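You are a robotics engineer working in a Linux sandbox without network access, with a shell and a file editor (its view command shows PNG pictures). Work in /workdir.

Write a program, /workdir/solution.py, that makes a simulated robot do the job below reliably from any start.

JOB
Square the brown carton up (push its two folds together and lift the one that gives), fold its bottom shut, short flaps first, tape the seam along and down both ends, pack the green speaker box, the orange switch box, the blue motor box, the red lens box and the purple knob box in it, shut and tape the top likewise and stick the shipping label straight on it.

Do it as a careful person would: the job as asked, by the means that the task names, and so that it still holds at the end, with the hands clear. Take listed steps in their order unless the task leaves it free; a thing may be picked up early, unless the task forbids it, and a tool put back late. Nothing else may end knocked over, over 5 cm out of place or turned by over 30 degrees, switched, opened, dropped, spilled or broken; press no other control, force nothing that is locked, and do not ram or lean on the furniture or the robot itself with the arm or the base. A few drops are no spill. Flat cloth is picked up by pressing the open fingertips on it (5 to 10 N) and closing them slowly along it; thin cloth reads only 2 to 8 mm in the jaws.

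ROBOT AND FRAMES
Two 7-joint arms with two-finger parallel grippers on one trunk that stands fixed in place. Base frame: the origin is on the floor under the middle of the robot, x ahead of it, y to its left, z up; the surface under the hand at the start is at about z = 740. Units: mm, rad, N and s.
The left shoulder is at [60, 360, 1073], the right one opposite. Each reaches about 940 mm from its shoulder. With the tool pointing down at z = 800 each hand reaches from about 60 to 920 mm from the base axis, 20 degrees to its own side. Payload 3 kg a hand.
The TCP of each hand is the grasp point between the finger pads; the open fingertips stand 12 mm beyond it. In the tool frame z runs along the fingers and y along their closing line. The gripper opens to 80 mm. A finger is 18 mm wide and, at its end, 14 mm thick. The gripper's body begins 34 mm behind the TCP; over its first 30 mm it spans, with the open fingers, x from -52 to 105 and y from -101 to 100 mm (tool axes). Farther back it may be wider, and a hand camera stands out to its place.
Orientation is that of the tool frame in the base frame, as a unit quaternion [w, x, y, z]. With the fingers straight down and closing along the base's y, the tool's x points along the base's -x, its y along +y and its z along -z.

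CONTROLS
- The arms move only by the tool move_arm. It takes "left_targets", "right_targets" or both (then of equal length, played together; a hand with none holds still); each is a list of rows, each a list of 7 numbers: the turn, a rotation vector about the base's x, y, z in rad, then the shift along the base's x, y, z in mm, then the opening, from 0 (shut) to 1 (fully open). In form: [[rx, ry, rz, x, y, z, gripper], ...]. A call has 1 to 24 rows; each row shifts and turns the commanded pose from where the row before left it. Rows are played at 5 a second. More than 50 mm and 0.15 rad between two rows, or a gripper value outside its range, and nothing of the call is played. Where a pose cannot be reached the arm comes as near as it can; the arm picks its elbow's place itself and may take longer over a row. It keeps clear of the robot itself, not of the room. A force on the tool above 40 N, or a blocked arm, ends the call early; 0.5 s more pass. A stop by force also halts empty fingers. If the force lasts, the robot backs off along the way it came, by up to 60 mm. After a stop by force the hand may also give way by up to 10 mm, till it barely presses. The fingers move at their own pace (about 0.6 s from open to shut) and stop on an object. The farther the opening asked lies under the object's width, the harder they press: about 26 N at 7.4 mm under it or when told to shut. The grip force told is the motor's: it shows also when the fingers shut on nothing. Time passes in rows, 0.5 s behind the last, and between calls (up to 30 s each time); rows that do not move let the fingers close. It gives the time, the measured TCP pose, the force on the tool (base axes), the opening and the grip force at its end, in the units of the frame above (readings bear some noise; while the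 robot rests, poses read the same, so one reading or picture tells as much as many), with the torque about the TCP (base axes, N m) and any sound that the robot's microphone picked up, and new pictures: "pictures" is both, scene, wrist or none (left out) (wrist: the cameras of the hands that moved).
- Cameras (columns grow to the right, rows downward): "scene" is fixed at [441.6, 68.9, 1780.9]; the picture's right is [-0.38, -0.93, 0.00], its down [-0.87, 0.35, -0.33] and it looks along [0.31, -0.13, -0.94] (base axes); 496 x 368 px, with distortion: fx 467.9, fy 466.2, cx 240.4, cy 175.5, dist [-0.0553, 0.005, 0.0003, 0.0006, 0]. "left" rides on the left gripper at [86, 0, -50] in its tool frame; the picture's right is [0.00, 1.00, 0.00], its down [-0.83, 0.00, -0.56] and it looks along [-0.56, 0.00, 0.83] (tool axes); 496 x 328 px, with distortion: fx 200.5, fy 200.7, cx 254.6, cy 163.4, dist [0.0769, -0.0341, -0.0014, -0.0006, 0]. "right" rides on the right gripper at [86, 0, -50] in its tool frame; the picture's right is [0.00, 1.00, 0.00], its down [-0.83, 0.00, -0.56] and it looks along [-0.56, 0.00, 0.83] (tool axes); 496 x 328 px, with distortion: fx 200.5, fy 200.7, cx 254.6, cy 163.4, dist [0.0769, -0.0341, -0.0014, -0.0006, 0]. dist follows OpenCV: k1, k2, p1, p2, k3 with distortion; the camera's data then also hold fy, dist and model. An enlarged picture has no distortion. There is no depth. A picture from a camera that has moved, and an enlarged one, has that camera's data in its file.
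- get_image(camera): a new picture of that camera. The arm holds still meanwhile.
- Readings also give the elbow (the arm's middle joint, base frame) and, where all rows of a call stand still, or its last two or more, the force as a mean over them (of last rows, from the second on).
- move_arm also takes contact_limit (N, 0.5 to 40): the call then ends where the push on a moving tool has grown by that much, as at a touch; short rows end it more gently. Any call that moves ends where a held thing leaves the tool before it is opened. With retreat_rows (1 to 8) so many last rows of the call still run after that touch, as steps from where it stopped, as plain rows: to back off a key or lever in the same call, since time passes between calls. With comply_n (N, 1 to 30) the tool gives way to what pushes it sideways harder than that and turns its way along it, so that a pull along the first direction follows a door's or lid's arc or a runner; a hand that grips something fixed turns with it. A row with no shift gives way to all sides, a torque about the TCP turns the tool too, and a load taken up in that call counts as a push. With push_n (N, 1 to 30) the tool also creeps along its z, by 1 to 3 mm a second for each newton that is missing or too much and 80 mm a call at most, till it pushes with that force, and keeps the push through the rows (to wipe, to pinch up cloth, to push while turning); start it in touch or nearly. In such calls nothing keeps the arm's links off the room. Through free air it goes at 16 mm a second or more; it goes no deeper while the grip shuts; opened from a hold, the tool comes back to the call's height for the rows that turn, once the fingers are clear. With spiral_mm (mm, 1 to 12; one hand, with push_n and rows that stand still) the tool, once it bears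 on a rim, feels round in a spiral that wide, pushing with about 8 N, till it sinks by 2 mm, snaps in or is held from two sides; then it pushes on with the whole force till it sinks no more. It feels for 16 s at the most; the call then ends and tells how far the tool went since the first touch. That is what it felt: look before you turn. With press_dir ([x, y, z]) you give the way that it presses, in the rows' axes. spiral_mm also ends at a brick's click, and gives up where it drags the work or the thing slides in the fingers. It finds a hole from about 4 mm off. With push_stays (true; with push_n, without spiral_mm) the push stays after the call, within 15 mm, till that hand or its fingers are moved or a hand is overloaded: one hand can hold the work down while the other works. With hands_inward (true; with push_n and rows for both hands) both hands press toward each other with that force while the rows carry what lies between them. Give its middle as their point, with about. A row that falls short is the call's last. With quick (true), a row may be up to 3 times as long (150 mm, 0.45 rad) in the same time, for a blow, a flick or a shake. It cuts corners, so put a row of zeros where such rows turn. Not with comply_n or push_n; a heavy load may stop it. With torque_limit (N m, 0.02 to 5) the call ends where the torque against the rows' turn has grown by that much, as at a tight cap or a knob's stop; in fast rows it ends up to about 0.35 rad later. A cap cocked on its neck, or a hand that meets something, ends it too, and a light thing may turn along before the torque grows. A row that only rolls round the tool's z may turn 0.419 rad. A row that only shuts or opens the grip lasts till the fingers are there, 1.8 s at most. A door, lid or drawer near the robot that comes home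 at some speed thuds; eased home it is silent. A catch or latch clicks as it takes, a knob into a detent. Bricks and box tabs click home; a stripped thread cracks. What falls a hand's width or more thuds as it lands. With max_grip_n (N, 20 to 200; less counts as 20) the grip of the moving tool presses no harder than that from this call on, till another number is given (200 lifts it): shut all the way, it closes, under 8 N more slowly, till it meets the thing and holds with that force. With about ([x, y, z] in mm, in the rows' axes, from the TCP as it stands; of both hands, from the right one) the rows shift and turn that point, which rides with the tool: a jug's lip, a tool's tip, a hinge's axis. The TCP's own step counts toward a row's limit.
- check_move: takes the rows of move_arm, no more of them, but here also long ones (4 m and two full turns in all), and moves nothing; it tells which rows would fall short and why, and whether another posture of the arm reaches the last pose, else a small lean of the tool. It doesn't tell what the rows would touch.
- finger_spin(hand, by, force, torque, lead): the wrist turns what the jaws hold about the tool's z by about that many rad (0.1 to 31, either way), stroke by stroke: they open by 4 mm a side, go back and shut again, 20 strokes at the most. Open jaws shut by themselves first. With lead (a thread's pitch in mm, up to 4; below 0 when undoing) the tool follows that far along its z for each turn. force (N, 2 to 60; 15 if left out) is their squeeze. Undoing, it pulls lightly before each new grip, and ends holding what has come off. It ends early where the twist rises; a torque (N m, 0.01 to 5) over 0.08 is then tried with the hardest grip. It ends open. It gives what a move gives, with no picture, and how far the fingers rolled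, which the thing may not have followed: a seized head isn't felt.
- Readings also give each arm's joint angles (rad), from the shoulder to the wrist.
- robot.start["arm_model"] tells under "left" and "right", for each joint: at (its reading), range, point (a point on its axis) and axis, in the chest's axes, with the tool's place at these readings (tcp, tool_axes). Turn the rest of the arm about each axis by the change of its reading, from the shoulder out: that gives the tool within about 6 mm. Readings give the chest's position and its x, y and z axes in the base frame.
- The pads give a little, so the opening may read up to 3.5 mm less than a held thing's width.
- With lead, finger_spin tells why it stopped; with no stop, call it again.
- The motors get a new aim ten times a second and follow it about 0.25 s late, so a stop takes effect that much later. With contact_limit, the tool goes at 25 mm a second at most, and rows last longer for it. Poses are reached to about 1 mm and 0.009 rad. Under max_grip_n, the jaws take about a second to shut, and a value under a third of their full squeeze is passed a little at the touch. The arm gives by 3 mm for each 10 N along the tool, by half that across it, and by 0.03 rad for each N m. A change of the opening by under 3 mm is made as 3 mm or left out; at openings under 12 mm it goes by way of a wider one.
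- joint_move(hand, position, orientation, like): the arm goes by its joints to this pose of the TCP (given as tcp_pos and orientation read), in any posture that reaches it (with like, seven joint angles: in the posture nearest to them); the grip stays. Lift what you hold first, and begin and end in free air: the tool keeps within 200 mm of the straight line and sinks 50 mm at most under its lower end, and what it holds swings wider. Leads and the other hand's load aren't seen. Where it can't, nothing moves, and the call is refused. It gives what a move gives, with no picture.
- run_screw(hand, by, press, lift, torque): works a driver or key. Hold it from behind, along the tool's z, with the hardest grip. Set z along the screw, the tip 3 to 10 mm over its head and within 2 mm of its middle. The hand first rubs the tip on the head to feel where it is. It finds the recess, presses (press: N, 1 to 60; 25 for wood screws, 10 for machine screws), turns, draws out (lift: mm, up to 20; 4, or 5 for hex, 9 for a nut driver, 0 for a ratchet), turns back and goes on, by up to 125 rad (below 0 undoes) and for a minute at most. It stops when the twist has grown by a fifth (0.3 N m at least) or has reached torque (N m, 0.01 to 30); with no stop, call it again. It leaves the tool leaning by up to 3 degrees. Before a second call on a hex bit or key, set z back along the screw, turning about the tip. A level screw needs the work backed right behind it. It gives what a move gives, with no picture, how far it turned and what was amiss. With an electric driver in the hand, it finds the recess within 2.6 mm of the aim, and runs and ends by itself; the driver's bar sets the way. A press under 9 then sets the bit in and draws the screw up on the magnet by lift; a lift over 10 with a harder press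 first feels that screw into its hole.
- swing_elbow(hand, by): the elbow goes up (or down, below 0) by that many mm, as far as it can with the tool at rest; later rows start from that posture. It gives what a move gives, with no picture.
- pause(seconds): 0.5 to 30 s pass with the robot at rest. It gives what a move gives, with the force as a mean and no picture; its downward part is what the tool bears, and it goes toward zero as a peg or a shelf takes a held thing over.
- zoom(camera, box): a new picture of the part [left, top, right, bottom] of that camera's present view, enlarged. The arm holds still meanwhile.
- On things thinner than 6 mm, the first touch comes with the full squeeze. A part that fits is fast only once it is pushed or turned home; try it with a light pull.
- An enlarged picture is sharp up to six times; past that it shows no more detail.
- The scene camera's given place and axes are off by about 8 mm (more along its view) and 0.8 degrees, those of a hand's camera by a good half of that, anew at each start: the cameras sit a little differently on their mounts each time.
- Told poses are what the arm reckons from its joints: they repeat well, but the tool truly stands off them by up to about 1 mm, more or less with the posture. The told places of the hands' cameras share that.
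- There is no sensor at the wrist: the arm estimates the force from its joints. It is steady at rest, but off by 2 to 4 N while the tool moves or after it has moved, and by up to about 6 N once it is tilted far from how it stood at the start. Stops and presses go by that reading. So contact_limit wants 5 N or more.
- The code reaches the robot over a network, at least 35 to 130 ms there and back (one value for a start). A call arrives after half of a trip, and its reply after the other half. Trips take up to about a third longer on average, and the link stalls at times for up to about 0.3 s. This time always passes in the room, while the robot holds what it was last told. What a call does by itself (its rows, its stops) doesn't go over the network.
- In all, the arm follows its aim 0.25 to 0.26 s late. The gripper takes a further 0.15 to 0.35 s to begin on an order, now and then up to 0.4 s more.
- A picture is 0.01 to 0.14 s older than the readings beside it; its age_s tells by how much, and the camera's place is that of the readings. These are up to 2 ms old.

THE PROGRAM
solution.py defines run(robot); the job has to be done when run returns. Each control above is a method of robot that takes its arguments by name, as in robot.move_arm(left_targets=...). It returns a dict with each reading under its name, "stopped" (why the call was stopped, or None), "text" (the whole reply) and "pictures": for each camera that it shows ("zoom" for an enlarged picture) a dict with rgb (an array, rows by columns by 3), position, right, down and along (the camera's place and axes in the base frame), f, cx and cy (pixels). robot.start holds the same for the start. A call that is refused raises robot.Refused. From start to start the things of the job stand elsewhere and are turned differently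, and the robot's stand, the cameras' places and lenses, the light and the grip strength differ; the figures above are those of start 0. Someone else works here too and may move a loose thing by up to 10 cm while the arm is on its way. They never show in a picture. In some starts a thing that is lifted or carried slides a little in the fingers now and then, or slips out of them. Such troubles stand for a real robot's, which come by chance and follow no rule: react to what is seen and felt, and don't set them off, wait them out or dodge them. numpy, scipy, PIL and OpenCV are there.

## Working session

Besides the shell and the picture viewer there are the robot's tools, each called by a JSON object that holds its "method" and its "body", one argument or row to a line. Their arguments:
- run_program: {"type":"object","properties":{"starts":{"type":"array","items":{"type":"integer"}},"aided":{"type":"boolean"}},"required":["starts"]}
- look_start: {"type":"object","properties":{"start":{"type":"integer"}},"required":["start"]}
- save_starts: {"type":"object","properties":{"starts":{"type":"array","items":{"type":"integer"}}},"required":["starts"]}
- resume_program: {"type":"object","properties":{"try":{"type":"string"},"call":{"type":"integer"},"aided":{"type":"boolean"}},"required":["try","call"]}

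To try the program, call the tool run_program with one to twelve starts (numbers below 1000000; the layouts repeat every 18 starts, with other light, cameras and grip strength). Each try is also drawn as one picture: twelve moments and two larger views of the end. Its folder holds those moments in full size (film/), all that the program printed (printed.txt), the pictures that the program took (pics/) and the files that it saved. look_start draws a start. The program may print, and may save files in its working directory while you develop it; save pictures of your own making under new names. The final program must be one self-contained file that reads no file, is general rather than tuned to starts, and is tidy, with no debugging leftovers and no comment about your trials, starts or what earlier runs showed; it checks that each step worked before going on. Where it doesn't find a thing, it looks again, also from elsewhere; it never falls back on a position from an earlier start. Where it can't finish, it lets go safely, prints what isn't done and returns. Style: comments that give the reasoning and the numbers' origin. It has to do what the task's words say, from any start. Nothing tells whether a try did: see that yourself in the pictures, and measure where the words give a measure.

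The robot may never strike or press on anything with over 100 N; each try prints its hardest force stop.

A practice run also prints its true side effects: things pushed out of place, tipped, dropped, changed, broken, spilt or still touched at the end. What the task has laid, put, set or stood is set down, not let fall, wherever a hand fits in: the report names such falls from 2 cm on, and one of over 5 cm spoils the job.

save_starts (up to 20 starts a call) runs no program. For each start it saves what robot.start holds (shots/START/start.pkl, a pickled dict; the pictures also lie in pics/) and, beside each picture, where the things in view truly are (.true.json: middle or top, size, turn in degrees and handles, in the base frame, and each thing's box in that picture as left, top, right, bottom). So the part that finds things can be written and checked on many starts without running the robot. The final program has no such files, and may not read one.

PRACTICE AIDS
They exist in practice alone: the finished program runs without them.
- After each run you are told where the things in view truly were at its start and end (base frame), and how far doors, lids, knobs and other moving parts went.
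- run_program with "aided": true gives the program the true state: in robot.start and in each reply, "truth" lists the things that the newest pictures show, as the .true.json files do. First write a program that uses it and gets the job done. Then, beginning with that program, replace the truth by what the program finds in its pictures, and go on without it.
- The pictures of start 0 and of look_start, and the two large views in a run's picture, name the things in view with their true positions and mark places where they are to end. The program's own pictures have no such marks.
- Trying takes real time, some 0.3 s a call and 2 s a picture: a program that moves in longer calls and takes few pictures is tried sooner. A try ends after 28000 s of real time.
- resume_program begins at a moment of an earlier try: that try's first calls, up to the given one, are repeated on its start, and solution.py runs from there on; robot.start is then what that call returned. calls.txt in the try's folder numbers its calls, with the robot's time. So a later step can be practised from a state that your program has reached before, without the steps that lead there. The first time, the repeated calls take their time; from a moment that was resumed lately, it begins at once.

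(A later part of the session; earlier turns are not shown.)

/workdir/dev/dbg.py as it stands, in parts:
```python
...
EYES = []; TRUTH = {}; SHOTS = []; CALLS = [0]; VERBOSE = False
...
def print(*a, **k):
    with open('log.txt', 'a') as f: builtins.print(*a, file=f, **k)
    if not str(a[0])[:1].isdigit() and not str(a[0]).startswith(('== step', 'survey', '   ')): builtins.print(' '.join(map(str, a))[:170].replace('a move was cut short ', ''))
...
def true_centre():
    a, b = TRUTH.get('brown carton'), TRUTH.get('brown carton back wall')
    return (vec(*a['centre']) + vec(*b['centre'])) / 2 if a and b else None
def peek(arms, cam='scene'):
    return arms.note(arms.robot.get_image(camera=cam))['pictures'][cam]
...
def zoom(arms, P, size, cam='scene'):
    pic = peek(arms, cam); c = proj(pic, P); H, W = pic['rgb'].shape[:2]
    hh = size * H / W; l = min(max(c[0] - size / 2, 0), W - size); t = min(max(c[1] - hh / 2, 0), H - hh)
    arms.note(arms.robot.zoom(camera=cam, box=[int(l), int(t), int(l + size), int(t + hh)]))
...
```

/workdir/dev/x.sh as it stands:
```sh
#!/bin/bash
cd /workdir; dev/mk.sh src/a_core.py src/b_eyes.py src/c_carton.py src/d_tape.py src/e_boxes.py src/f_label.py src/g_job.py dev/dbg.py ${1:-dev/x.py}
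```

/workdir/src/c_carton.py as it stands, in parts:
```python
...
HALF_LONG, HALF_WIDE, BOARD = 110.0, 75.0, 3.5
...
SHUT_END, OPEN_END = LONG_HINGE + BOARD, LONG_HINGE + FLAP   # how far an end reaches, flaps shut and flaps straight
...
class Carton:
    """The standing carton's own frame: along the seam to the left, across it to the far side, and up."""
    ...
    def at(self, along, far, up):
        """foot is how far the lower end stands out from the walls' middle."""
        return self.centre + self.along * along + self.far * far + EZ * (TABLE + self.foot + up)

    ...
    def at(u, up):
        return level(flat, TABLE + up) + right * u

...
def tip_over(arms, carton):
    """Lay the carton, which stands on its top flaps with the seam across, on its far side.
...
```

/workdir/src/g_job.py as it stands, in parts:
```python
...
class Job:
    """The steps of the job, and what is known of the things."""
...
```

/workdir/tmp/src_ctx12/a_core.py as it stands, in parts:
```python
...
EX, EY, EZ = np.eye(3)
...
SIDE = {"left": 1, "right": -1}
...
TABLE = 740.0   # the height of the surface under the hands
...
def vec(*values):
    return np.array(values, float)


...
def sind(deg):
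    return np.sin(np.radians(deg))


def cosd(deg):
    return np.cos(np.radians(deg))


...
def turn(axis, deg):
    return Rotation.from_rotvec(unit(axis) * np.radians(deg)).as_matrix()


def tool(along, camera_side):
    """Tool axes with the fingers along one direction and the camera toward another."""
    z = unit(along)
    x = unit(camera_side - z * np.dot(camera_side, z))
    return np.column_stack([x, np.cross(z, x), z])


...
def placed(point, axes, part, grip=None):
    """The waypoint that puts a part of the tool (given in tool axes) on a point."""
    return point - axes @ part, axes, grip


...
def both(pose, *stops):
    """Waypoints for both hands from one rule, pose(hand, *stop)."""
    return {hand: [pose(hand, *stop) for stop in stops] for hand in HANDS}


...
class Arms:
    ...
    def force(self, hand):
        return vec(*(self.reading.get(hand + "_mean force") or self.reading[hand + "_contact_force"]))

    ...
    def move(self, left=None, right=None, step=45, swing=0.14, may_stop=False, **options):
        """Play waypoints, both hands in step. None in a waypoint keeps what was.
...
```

View /workdir/runs/080_start4028/film.png

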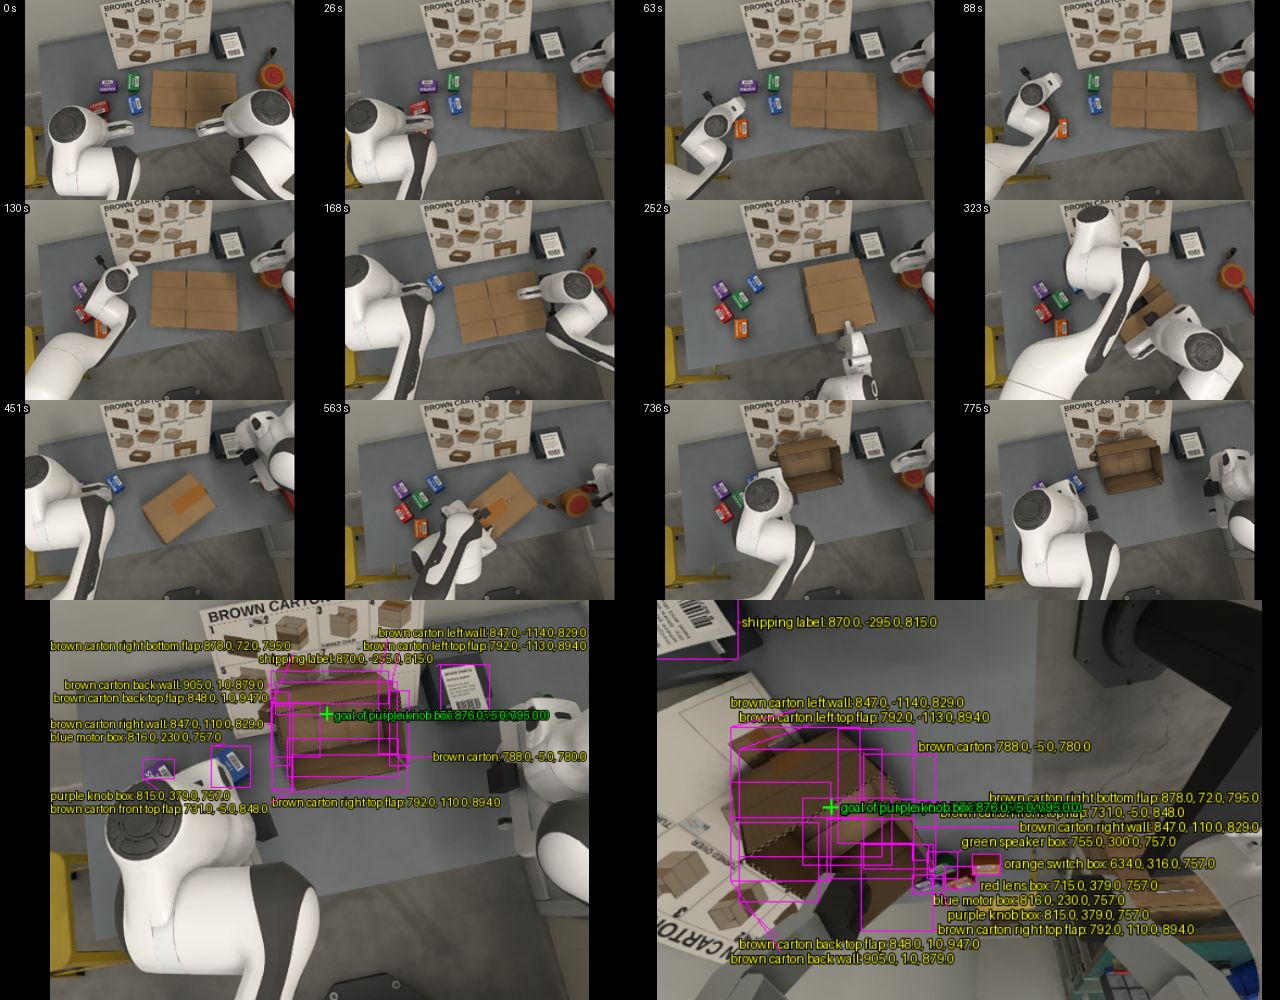

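```bash
cd /workdir && for d in runs/0[678][0-9]_start*; do [ -f $d/log.txt ] && sed -n '/== step 6/,/== step 7/p' $d/log.txt | grep -A2 -E "^   !|tipped" | grep -E "^   !|tipped|^      " | cut -c1-170 | sed "s|^|${d:5} |"; done | tail -70; sed -n 422,431p runs/080_start4028/calls.txt
```

```text
063_start0 835 tipped L [-1.8  8.2  0.9] R [-1.1 -7.7 -2.4] 
063_start1 944 tipped L [-0.5 10.1  0.7] R [ -1.4 -10.4   5.3] 
063_start10 627 tipped L [ 1.5 10.5 -2.4] R [-2.1 -7.7  2.4] 
063_start13 520 tipped L [-1.4  6.4 -0.9] R [-0.6 -7.6  0.4] 
063_start17 527 tipped L [-0.5 10.9  1.1] R [-0.6 -9.1  0.6] 
063_start7 706 tipped L [-0.6  8.  -0.9] R [ 1.4 -8.   1.8] 
063_start9 718 tipped L [-1.7  8.5  0.2] R [ 1.5 -6.3  0.3] 
070_start32 454 tipped L [-1.1  7.3 -1.1] R [-3.  -9.6  2.8] 
071_start1005 514 tipped L [0.5 8.4 1.8] R [-1.8 -5.8  1.6] 
071_start1013 432 tipped L [0.2 8.8 0.2] R [-0.5 -8.5  2.1] 
071_start1020 369 tipped L [-0.4  9.3 -0.1] R [-0.9 -8.6  3.5] 
071_start1022 410 tipped L [0.3 6.4 1.4] R [-0.1 -8.5 -0.4] 
071_start1024 426 tipped L [-1.3  7.1 -0.8] R [ 1.2 -7.4  0.1] 
071_start1028 400 tipped L [-1.   7.1  0.1] R [ 0.2 -6.8  0.2] 
071_start1032 497 tipped L [ 0.9 10.7  3.8] R [-0.6 -9.   1.4] 
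071_start21 400 tipped L [0.4 8.5 0.7] R [ 1.1 -9.5 -0.1] 
071_start26 373 tipped L [-1.1  8.7  0.9] R [-0.8 -8.5  0.4] 
071_start29 405 tipped L [-0.2  6.   0.4] R [ 0.7 -9.6 -0.7] 
074_start2016 471 tipped L [-1.3  5.6  1. ] R [ 2.1 -7.9  1.1] 
074_start2017 774 tipped L [-0.6  6.7 -0.1] R [-0.8 -8.5  0.7] 
074_start2018 377 tipped L [-0.2  5.8  2.5] R [ 1.2 -8.5 -0.4] 
074_start2020 421 tipped L [1.1 7.8 0.3] R [ 1.3 -6.1 -0.7] 
074_start2022 409 tipped L [0.7 9.3 0.8] R [ 0.  -6.5  3.1] 
074_start2023 393 tipped L [-0.7  8.8  2.3] R [-0.4 -8.   2.9] 
074_start2025 404 tipped L [ 0.3  6.4 -0.7] R [ 1.1 -8.6  2.1] 
074_start2026 416 tipped L [-0.2  8.   0.6] R [ 1.3 -6.7  1.7] 
074_start2029 426 tipped L [-1.1  7.1  0.2] R [-4.  -8.   5.2] 
074_start2030 444 tipped L [ 0.1  4.6 -0.3] R [-0.3 -6.2  2.1] 
074_start2032 437 tipped L [-0.8  8.3  0.3] R [ 0.8 -8.   2.1] 
074_start2033 430 tipped L [-0.6  7.5  0.5] R [-1.1 -8.1  1.3] 
076_start3006    ! 556 stopped in row 17 (left hand): the force on the tool passed its limit at 40 N (the readings are from after the []
076_start3006       left [694.  117.9 889.3] F [-0.5 -0.5  0.7] T [ 0.4  0.2 -0.1] q 0.0 0.62 0.39 1.74 -0.19 0.78 -1.14
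076_start3006       right [ 687.1 -129.   887.5] F [ 1.8  1.1 -0.5] T [-0.1  0.1  0.2] q -0.09 0.61 0.48 1.79 -0.26 0.76 -1.06
076_start3007 535 tipped L [-0.4  9.4  1. ] R [-1.8 -9.1  0.6] 
076_start3008 397 tipped L [-1.1  8.6 -2.1] R [-4.2 -7.3  3.9] 
076_start3009 440 tipped L [-2.1  7.6 -0.1] R [ 0.7 -7.5  3.4] 
076_start3011 406 tipped L [-0.9  9.5  1. ] R [-2.2 -7.4  2.7] 
076_start3012 396 tipped L [-0.2  8.8  0.2] R [-1.2 -9.5  1.4] 
076_start3014 396 tipped L [-2.8  5.9  0.8] R [-0.5 -6.3  1. ] 
076_start3015 492 tipped L [-1.2  7.8  1.2] R [-0.4 -7.9  1.6] 
076_start3017 437 tipped L [ 0.2  6.7 -0.2] R [ 0.5 -5.6  0.6] 
076_start3018 362 tipped L [1.1 9.8 2.1] R [-0.8 -7.9  2.3] 
076_start3020 391 tipped L [-1.1  8.9 -1.4] R [ 1.  -6.4  2.1] 
076_start3021 415 tipped L [-0.8  6.   3. ] R [-0.8 -7.6 -0.9] 
079_start4014 436 tipped L [ 1.3  8.2 -1. ] R [-0.7 -6.5  2.8]  [685.4 119.8 882.5]
079_start4015 405 tipped L [-0.9  8.5  2.1] R [-0.4 -6.8  2.3]  [658.6 119.6 881.9]
079_start4016 378 tipped L [0.3 8.8 1.6] R [-0.1 -8.2  2.1]  [685.9 119.7 882.6]
079_start4017 469 tipped L [-1.7  8.2  2.5] R [-0.9 -9.   2.1]  [685.6 119.5 883.8]
079_start4019 399 tipped L [-2.4  8.9 -0.2] R [ 1.  -7.2  4.6]  [688.2 119.  882.4]
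079_start4021 409 tipped L [0.3 8.6 2.6] R [-0.5 -6.8  1.9]  [681.6 118.6 882.3]
079_start4025 394 tipped L [ 0.4  8.  -0.8] R [-0.6 -5.8  0.4]  [688.6 117.9 881.6]
079_start4026 474 tipped L [-0.6  9.7 -0.2] R [ 0.3 -9.7  3.1]  [662.6 118.8 882.8]
079_start4027 525 tipped L [-2.  10.2  3.7] R [-2.5 -8.3  4.7]  [689.5 120.  883.4]
079_start4028 597 tipped L [-2.3  2.6  1.9] R [ 0.9 -8.   1.8]  [660.7 117.2 882.1]
079_start4030 435 tipped L [-0.4  6.7 -0.8] R [-1.3 -7.   1.2]  [686.  118.  882.6]
080_start4014 448 tipped L [0.  7.8 0.1] R [-0.1 -5.8  0.3]  [685.6 118.8 882.3]
080_start4015 398 tipped L [0.1 7.1 1.2] R [-0.9 -6.3  2.7]  [664.3 119.4 881.8]
080_start4016 378 tipped L [0.4 8.3 0.5] R [-0.9 -7.9  4. ]  [688.3 118.1 882.8]
080_start4017 394 tipped L [-1.6  8.6  1.7] R [-1.2 -7.4  1.7]  [683.4 118.3 883.6]
080_start4019 396 tipped L [-2.3  9.9  1.9] R [ 0.2 -7.7  3.1]  [684.4 119.5 883.2]
080_start4021 405 tipped L [0.  8.1 0.6] R [-0.4 -9.2  1.3]  [683.6 116.7 883. ]
080_start4023 427 tipped L [-1.4  6.7  1.3] R [-0.6 -7.6  3.6]  [684.5 117.2 883. ]
080_start4025 396 tipped L [0.6 8.3 0.4] R [-0.9 -6.2  2.5]  [690.2 118.  883.4]
080_start4026 491 tipped L [-0.8  9.4 -1.9] R [ 0.  -8.7  3.7]  [665.9 119.6 883.3]
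080_start4027 475 tipped L [-2.5  9.  -0.7] R [-0.5 -7.3  2.1]  [684.9 119.6 883.7]
080_start4028    ! 427 stopped in row 15 (left hand): the force on the tool passed its limit at 41 N (the readings are from after the []
080_start4028       left [657.  116.5 929.7] F [-1.2  1.2  4.4] T [ 0.2 -0.   0. ] q -0.21 0.47 0.62 1.96 -0.32 0.64 -0.98
080_start4028       right [ 671.5 -128.9  929. ] F [ 2.1 -1.4  0.7] T [ 0.3  0.1 -0. ] q -0.16 0.47 0.54 1.95 -0.27 0.62 -1.1
080_start4030 413 tipped L [0.3 5.4 2. ] R [-3.2 -8.5  3.6]  [685.3 118.1 882.7]
422 716.8 s get_image
423 716.9 s get_image
424 721.8 s move_arm
425 722.5 s move_arm
426 724.1 s move_arm
427 728.3 s move_arm
428 729.9 s move_arm
429 731.4 s move_arm
430 732.2 s move_arm
431 732.9 s move_arm
```

```bash
cd /workdir
cat > dev/x.py <<'E'


def run(robot):
    job = Job(robot); arms = job.arms; EYES.append(job.eyes)
    carton = Carton(vec(635.9, -6.5, 0), 92.1, OPEN_END)
    try:
        tip_over(arms, carton)
    except Trouble as t:
        print('T', str(t)[:80])
    print('1', arms.reading['text'])
    peek(arms); zoom(arms, vec(680, 0, 830), 170); peek(arms, 'left'); peek(arms, 'right')
    for n, t in TRUTH.items():
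        if 'wall' in n or n == 'brown carton': print('2', n, t['centre'], t.get('tilt'))
E
dev/x.sh
```

```text
(no output)
```

{"method": "resume_program", "body": {
  "try": "080_start4028",
  "call": 423,
  "aided": true
}}

```text
start 4028: the program ran to its end; ended at 730 s after 11 calls; force stops 2, the hardest at 46 N; side effects: wj carton right is still touched; wj carton left is still touched; wj carton left bottom is still touched; picture: runs/081_start4028/film.png
truly, at the start (base frame, mm): brown carton middle [701.0, -19.0, 742.0], turned -104.0 degrees; green speaker box middle [806.0, 150.0, 757.0], turned -12.0 degrees; brown carton inside top [658.0, -8.0, 818.0], turned -104.0 degrees; orange switch box middle [634.0, 316.0, 757.0], turned -6.0 degrees; blue motor box middle [706.0, 162.0, 757.0], turned 3.0 degrees; red lens box middle [720.0, 312.0, 757.0], turned -85.0 degrees; purple knob box middle [809.0, 262.0, 757.0], turned 82.0 degrees; shipping label middle [870.0, -295.0, 815.0], turned -90.0 degrees; brown carton back bottom flap middle [578.0, -142.0, 751.0], turned to 0.0 degrees (shut 90.0, open 0.0); brown carton back wall middle [664.0, -164.0, 751.0], turned to 178.0 degrees (shut 90.0, open 0.0); brown carton front bottom flap middle [615.0, 3.0, 742.0], turned to 0.0 degrees (shut 90.0, open 0.0); brown carton left bottom flap middle [628.0, 36.0, 748.0], turned to 0.0 degrees (shut 90.0, open 0.0); brown carton left wall middle [710.0, 15.0, 748.0], turned to 2.0 degrees (shut 90.0, open 0.0); brown carton back top flap middle [750.0, -186.0, 751.0], turned to 0.0 degrees (shut 90.0, open 0.0); brown carton front top flap middle [788.0, -41.0, 742.0], turned to 0.0 degrees (shut 90.0, open 0.0); brown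 carton left top flap middle [792.0, -6.0, 748.0], turned to 0.0 degrees (shut 90.0, open 0.0)
truly, at the end (base frame, mm): brown carton middle [743.0, -8.0, 846.0], turned 91.0 degrees; green speaker box middle [755.0, 300.0, 757.0], turned 25.0 degrees; brown carton inside top [696.0, -9.0, 921.0], turned 91.0 degrees; orange switch box middle [634.0, 316.0, 757.0], turned -6.0 degrees; blue motor box middle [816.0, 230.0, 757.0], turned 25.0 degrees; red lens box middle [715.0, 379.0, 757.0], turned -156.0 degrees; purple knob box middle [815.0, 379.0, 757.0], turned 25.0 degrees; shipping label middle [870.0, -295.0, 815.0], turned -90.0 degrees; brown carton right wall middle [672.0, 105.0, 882.0], turned to 87.8 degrees (shut 90.0, open 0.0); brown carton left wall middle [678.0, -119.0, 882.0], turned to 87.8 degrees (shut 90.0, open 0.0); brown carton left bottom flap middle [700.0, -80.0, 922.0], turned to 90.2 degrees (shut 90.0, open 0.0); brown carton right bottom flap middle [693.0, 67.0, 922.0], turned to 92.5 degrees (shut 90.0, open 0.0); brown carton right top flap middle [632.0, 104.0, 807.0], turned to -0.1 degrees (shut 90.0, open 0.0); brown carton back bottom flap middle [665.0, -4.0, 945.0], turned to 90.3 degrees (shut 90.0, open 0.0); brown carton left top flap middle [637.0, -119.0, 807.0], turned to 0.2 degrees (shut 90.0, open 0.0); brown carton front bottom flap middle [733.0, -8.0, 908.0], turned to 90.3 degrees (shut 90.0, open 0.0)
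truly, parts that move: brown carton back bottom flap turns from 90 (shut) to 0 (open) degrees: 0 at the start, -2.3 to 90.4 on the way, 90.3 at the end; brown carton back wall turns from 90 (shut) to 0 (open) degrees: 178 at the start, 45 to 178 on the way, 92.3 at the end; brown carton front bottom flap turns from 90 (shut) to 0 (open) degrees: 0 at the start, 0 to 90.3 on the way, 90.3 at the end; brown carton left bottom flap turns from 90 (shut) to 0 (open) degrees: 0 at the start, 0 to 149.6 on the way, 90.2 at the end; brown carton left wall turns from 90 (shut) to 0 (open) degrees: 2 at the start, 2 to 135 on the way, 87.8 at the end; brown carton back top flap turns from 90 (shut) to 0 (open) degrees: 0 at the start, -0.1 to 1.5 on the way, 0.1 at the end; brown carton front top flap turns from 90 (shut) to 0 (open) degrees: 0 at the start, 0 to 9.9 on the way, 9.4 at the end; brown carton left top flap turns from 90 (shut) to 0 (open) degrees: 0 at the start, 0 to 0.2 on the way, 0.2 at the end
T (stopped in row 5 (left hand): the force on the tool passed
```

```bash
cd /workdir; cat runs/081_start4028/log.txt | cut -c1-250; ls runs/081_start4028/pics | tail; tail -12 runs/081_start4028/calls.txt; python3 - <<'E'
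import glob,cv2,numpy as np
F=sorted(glob.glob('/workdir/runs/081_start4028/pics/*.png'))[-4:]
I=[cv2.resize(cv2.imread(f),(660,460)) for f in F]; print(F)
cv2.imwrite('/workdir/tmp/m.png',np.vstack([np.hstack(I[:2]),np.hstack(I[2:])]))
E
```

```text
   ! 5 stopped in row 3 (left hand): the force on the tool passed its limit at 45 N (the readings are from after the  []
      left [658.6 117.2 925.7] F [ 0.1 -0.8  4.4] T [0.2 0.2 0. ] q -0.23 0.5 0.64 1.92 -0.31 0.71 -1.0
      right [ 672.9 -127.8  927.4] F [ 2.6 -0.5  3.4] T [0.2 0.2 0. ] q -0.15 0.47 0.53 1.95 -0.28 0.61 -1.1
5 tipped L [ 0.1 -0.8  4.4] R [ 2.6 -0.5  3.4]  [658.6 117.2 925.7]
   ! 6 stopped in row 5 (left hand): the force on the tool passed its limit at 46 N (the readings are from after the  []
      left [661.2 117.9 924.1] F [-2.6  0.2  4.3] T [ 0.1 -0.1 -0.1] q -0.23 0.53 0.65 1.89 -0.29 0.76 -1.02
      right [ 676.5 -128.5  926.1] F [ 3.2 -0.5  3.6] T [-0.3  0.3 -0.1] q -0.16 0.49 0.54 1.92 -0.26 0.64 -1.11
T a move was cut short (stopped in row 5 (left hand): the force on the tool passed
1 t: 729.9
left_tcp_pos: [661.2, 117.9, 924.1]
left_orientation: [0.061, 0.7, 0.711, -0.034]
left_contact_force: [-2.6, 0.2, 4.3]
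left_torque: [0.15, -0.11, -0.1]
left_grip_width: 59.6
left_finger_force: 0.0
left_joint angles: [-0.232, 0.527, 0.648, 1.888, -0.286, 0.756, -1.021]
left_elbow: [282.1, 361.0, 1312.9]
right_tcp_pos: [676.5, -128.5, 926.1]
right_orientation: [-0.093, 0.72, -0.687, 0.002]
right_contact_force: [3.2, -0.5, 3.6]
right_torque: [-0.26, 0.27, -0.14]
right_grip_width: 60.1
right_finger_force: 1.0
right_joint angles: [-0.159, 0.492, 0.539, 1.916, -0.265, 0.644, -1.112]
right_elbow: [275.9, -352.1, 1317.9]
left joints allow a turn about the tool's z of: [2.967, -3.491]
right joints allow a turn about the tool's z of: [3.491, -2.967]
chest position: [0.1, 0.2, 1072.8]
chest axes: [[1.0, 0.0, 0.0], [0.0, 1.0, -0.0001], [0.0, 0.0001, 1.0]]
stops so far: 2, the hardest at 46 N
stopped in row 5 (left hand): the force on the tool passed its limit at 46 N (the readings are from after the stop); the commanded pose is now the measured one
2 brown carton [743.0, -8.0, 846.0] 62
2 brown carton left wall [678.0, -119.0, 882.0] None
2 brown carton back wall [608.0, -6.0, 919.0] None
2 brown carton right wall [672.0, 105.0, 882.0] None
479_scene.json
479_scene.png
480_scene.json
480_scene.png
481_zoom.json
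481_zoom.png
482_left.json
482_left.png
483_right.json
483_right.png
423 716.9 s get_image
424 721.2 s move_arm
425 722.0 s move_arm
426 723.6 s move_arm
427 727.3 s move_arm
428 728.3 s move_arm
429 729.9 s move_arm
430 729.9 s get_image
431 730.0 s get_image
432 730.1 s zoom
433 730.1 s get_image
434 730.2 s get_image
['/workdir/runs/081_start4028/pics/480_scene.png', '/workdir/runs/081_start4028/pics/481_zoom.png', '/workdir/runs/081_start4028/pics/482_left.png', '/workdir/runs/081_start4028/pics/483_right.png']
```

View /workdir/tmp/m.png

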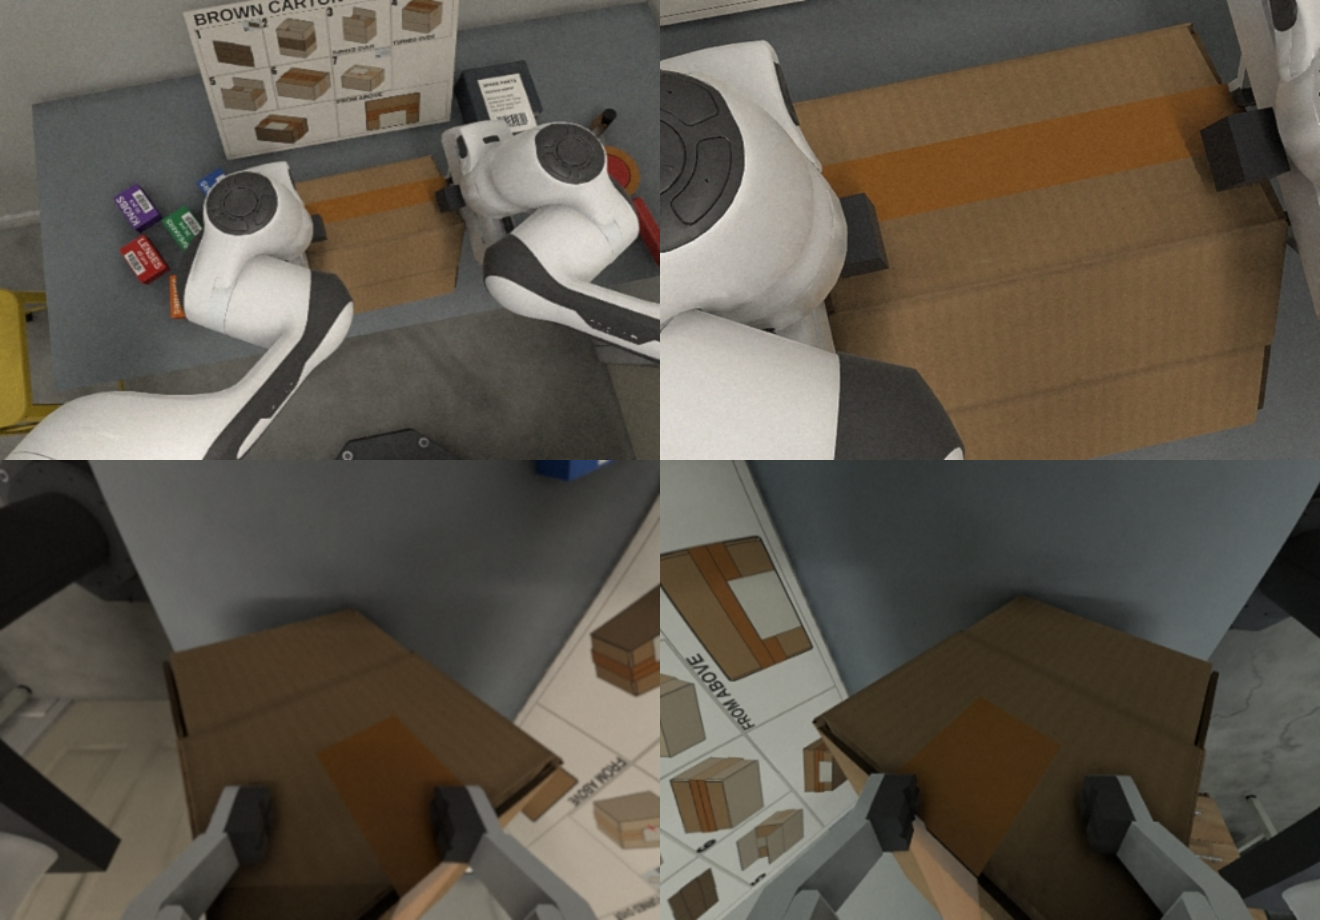

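```bash
cd /workdir && cat > dev/x.py <<'E'


def tip2(arms, carton, lift=14, sq=-3):
    def pose(hand, angle, gap, back=0):
        out, ahead = carton.along * SIDE[hand], turn(carton.along, angle) @ carton.far
        height = OPEN_END * cosd(angle) + (HALF_WIDE + BOARD) * sind(angle) + lift * min(1, 5 * sind(2 * angle))
        middle = carton.centre + carton.far * angle / 3 + EZ * (TABLE + height)
        point = middle + out * (HALF_LONG + BOARD + gap) - ahead * (HALF_WIDE - 18 + back)
        return placed(point, tool(ahead * cosd(6) - out * sind(6), out), vec(-9, 0, 8), 0.75)

    def above(hand, pitch, far, up):
        axes = tool(turn(carton.along, pitch) @ carton.far, carton.along * SIDE[hand])
        return carton.at(175 * SIDE[hand], far, up), axes, 0.75
    def rep(a):
        peek(arms)
        A, B = TRUTH['brown carton'], TRUTH['brown carton back wall']
        want = TABLE + OPEN_END * cosd(a) + 78.5 * sind(a) + lift * min(1, 5 * sind(2 * a))
        print('1', a, 'tilt', A['tilt'], true_centre(), 'want z %.0f' % want, 'L', arms.force('left'), np.round(arms.reading['left_torque'], 2), 'R', arms.force('right'), np.round(arms.reading['right_torque'], 2))
    arms.move(**both(above, (90, -50, 135), (45, -70, 95), (0, -80, 35)))
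    arms.move(**both(pose, (0, 30))); rep(0)
    arms.move(**both(pose, (0, sq)), step=8); rep(0)
    for A in ((3, 6), (12, 18), (24, 30), (36, 42), (48, 54, 60), (66, 72)):
        if not arms.move(**both(pose, *[(a, sq) for a in A]), may_stop=True): break
        rep(A[-1])

def run(robot):
    job = Job(robot); arms = job.arms; EYES.append(job.eyes)
    carton = Carton(vec(635.9, -6.5, 0), 92.1, OPEN_END)
    tip2(arms, carton)
    print('end')
E
dev/x.sh
```

```text
(no output)
```

{"method": "resume_program", "body": {
  "try": "080_start4028",
  "call": 423,
  "aided": true
}}

```text
start 4028: the program ran to its end; ended at 730 s after 17 calls; force stops 0; side effects: wj carton right is still touched; wj carton left is still touched; picture: runs/082_start4028/film.png
truly, at the start (base frame, mm): brown carton middle [701.0, -19.0, 742.0], turned -104.0 degrees; green speaker box middle [806.0, 150.0, 757.0], turned -12.0 degrees; brown carton inside top [658.0, -8.0, 818.0], turned -104.0 degrees; orange switch box middle [634.0, 316.0, 757.0], turned -6.0 degrees; blue motor box middle [706.0, 162.0, 757.0], turned 3.0 degrees; red lens box middle [720.0, 312.0, 757.0], turned -85.0 degrees; purple knob box middle [809.0, 262.0, 757.0], turned 82.0 degrees; shipping label middle [870.0, -295.0, 815.0], turned -90.0 degrees; brown carton back bottom flap middle [578.0, -142.0, 751.0], turned to 0.0 degrees (shut 90.0, open 0.0); brown carton back wall middle [664.0, -164.0, 751.0], turned to 178.0 degrees (shut 90.0, open 0.0); brown carton front bottom flap middle [615.0, 3.0, 742.0], turned to 0.0 degrees (shut 90.0, open 0.0); brown carton left bottom flap middle [628.0, 36.0, 748.0], turned to 0.0 degrees (shut 90.0, open 0.0); brown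 carton left wall middle [710.0, 15.0, 748.0], turned to 2.0 degrees (shut 90.0, open 0.0); brown carton back top flap middle [750.0, -186.0, 751.0], turned to 0.0 degrees (shut 90.0, open 0.0); brown carton front top flap middle [788.0, -41.0, 742.0], turned to 0.0 degrees (shut 90.0, open 0.0); brown carton left top flap middle [792.0, -6.0, 748.0], turned to 0.0 degrees (shut 90.0, open 0.0)
truly, at the end (base frame, mm): brown carton middle [649.0, -8.0, 781.0], turned 92.0 degrees; green speaker box middle [755.0, 300.0, 757.0], turned 25.0 degrees; orange switch box middle [634.0, 316.0, 757.0], turned -6.0 degrees; blue motor box middle [816.0, 230.0, 757.0], turned 25.0 degrees; red lens box middle [715.0, 379.0, 757.0], turned -156.0 degrees; purple knob box middle [815.0, 379.0, 757.0], turned 25.0 degrees; shipping label middle [870.0, -295.0, 815.0], turned -90.0 degrees; brown carton right wall middle [632.0, 105.0, 860.0], turned to 87.7 degrees (shut 90.0, open 0.0); brown carton left wall middle [641.0, -119.0, 855.0], turned to 87.7 degrees (shut 90.0, open 0.0); brown carton right bottom flap middle [678.0, 68.0, 867.0], turned to 92.2 degrees (shut 90.0, open 0.0); brown carton left bottom flap middle [686.0, -79.0, 862.0], turned to 90.0 degrees (shut 90.0, open 0.0); brown carton right top flap middle [548.0, 101.0, 847.0], turned to 0.0 degrees (shut 90.0, open 0.0); brown carton left top flap middle [558.0, -122.0, 842.0], turned to -0.0 degrees (shut 90.0, open 0.0); brown carton back wall middle [625.0, -7.0, 933.0], turned to 92.3 degrees (shut 90.0, open 0.0); brown carton back bottom flap middle [681.0, -4.0, 903.0], turned to 90.3 degrees (shut 90.0, open 0.0); brown carton back top flap middle [537.0, -10.0, 919.0], turned to 0.2 degrees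 (shut 90.0, open 0.0)
truly, parts that move: brown carton back bottom flap turns from 90 (shut) to 0 (open) degrees: 0 at the start, 0 to 90.3 on the way, 90.3 at the end; brown carton back wall turns from 90 (shut) to 0 (open) degrees: 178 at the start, 92.3 to 178 on the way, 92.3 at the end; brown carton front bottom flap turns from 90 (shut) to 0 (open) degrees: 0 at the start, 0 to 90.3 on the way, 90.3 at the end; brown carton left bottom flap turns from 90 (shut) to 0 (open) degrees: 0 at the start, 0 to 90.5 on the way, 90 at the end; brown carton left wall turns from 90 (shut) to 0 (open) degrees: 2 at the start, 2 to 87.7 on the way, 87.7 at the end; brown carton back top flap turns from 90 (shut) to 0 (open) degrees: 0 at the start, 0 to 0.2 on the way, 0.2 at the end; brown carton front top flap turns from 90 (shut) to 0 (open) degrees: 0 at the start, 0 to 0 on the way, 0 at the end; brown carton left top flap turns from 90 (shut) to 0 (open) degrees: 0 at the start, 0 to 0 on the way, -0 at the end
end
```

```bash
cd /workdir; cat runs/082_start4028/log.txt | cut -c1-250
```

```text
1 0 tilt 90 [636.5  -5.  866. ] want z 866 L [ 0.  -5.3  1.1] [0.1 0.2 0.9] R [ 0.9 -1.2 -2. ] [ 0.1 -0.1 -0.2]
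1 0 tilt 90 [635.5  -8.  867. ] want z 866 L [-1.   3.1  0.8] [0.1 0.2 0.5] R [ 2.7 -7.7 -0.8] [ 0.1  0.  -0.1]
1 6 tilt 86 [633.   -7.5 872. ] want z 888 L [-1.1  0.7 -0.1] [ 0.2 -0.   0.6] R [ 3.5 -5.6 -2.3] [-0.   0.1 -0.2]
1 18 tilt 73 [635.   -6.5 884. ] want z 899 L [-0.4  1.2  0.3] [0.4 0.1 0.5] R [-0.1 -4.7 -1.4] [-0.2  0.1 -0.5]
1 30 tilt 60 [636.   -6.5 889. ] want z 903 L [-1.5  0.8 -0.2] [ 0.4 -0.   0.5] R [-0.4 -4.1 -0.9] [-0.1 -0.  -0.3]
1 42 tilt 46 [636.   -6.5 886.5] want z 901 L [-1.7  1.6  1.3] [0.5 0.1 0.4] R [ 1.5 -6.1 -1.7] [ 0.2  0.1 -0. ]
1 60 tilt 20 [633.5  -6.5 869.5] want z 885 L [-0.6  3.3  0.4] [ 0.4 -0.1  0.1] R [ 1.7 -3.9 -1.2] [-0.1  0.2 -0.1]
1 72 tilt 9 [637.   -7.  857.5] want z 868 L [-1.  3.  0.] [ 0.5 -0.1  0.1] R [ 0.5 -4.2 -1.8] [-0.1  0.2  0. ]
end
```

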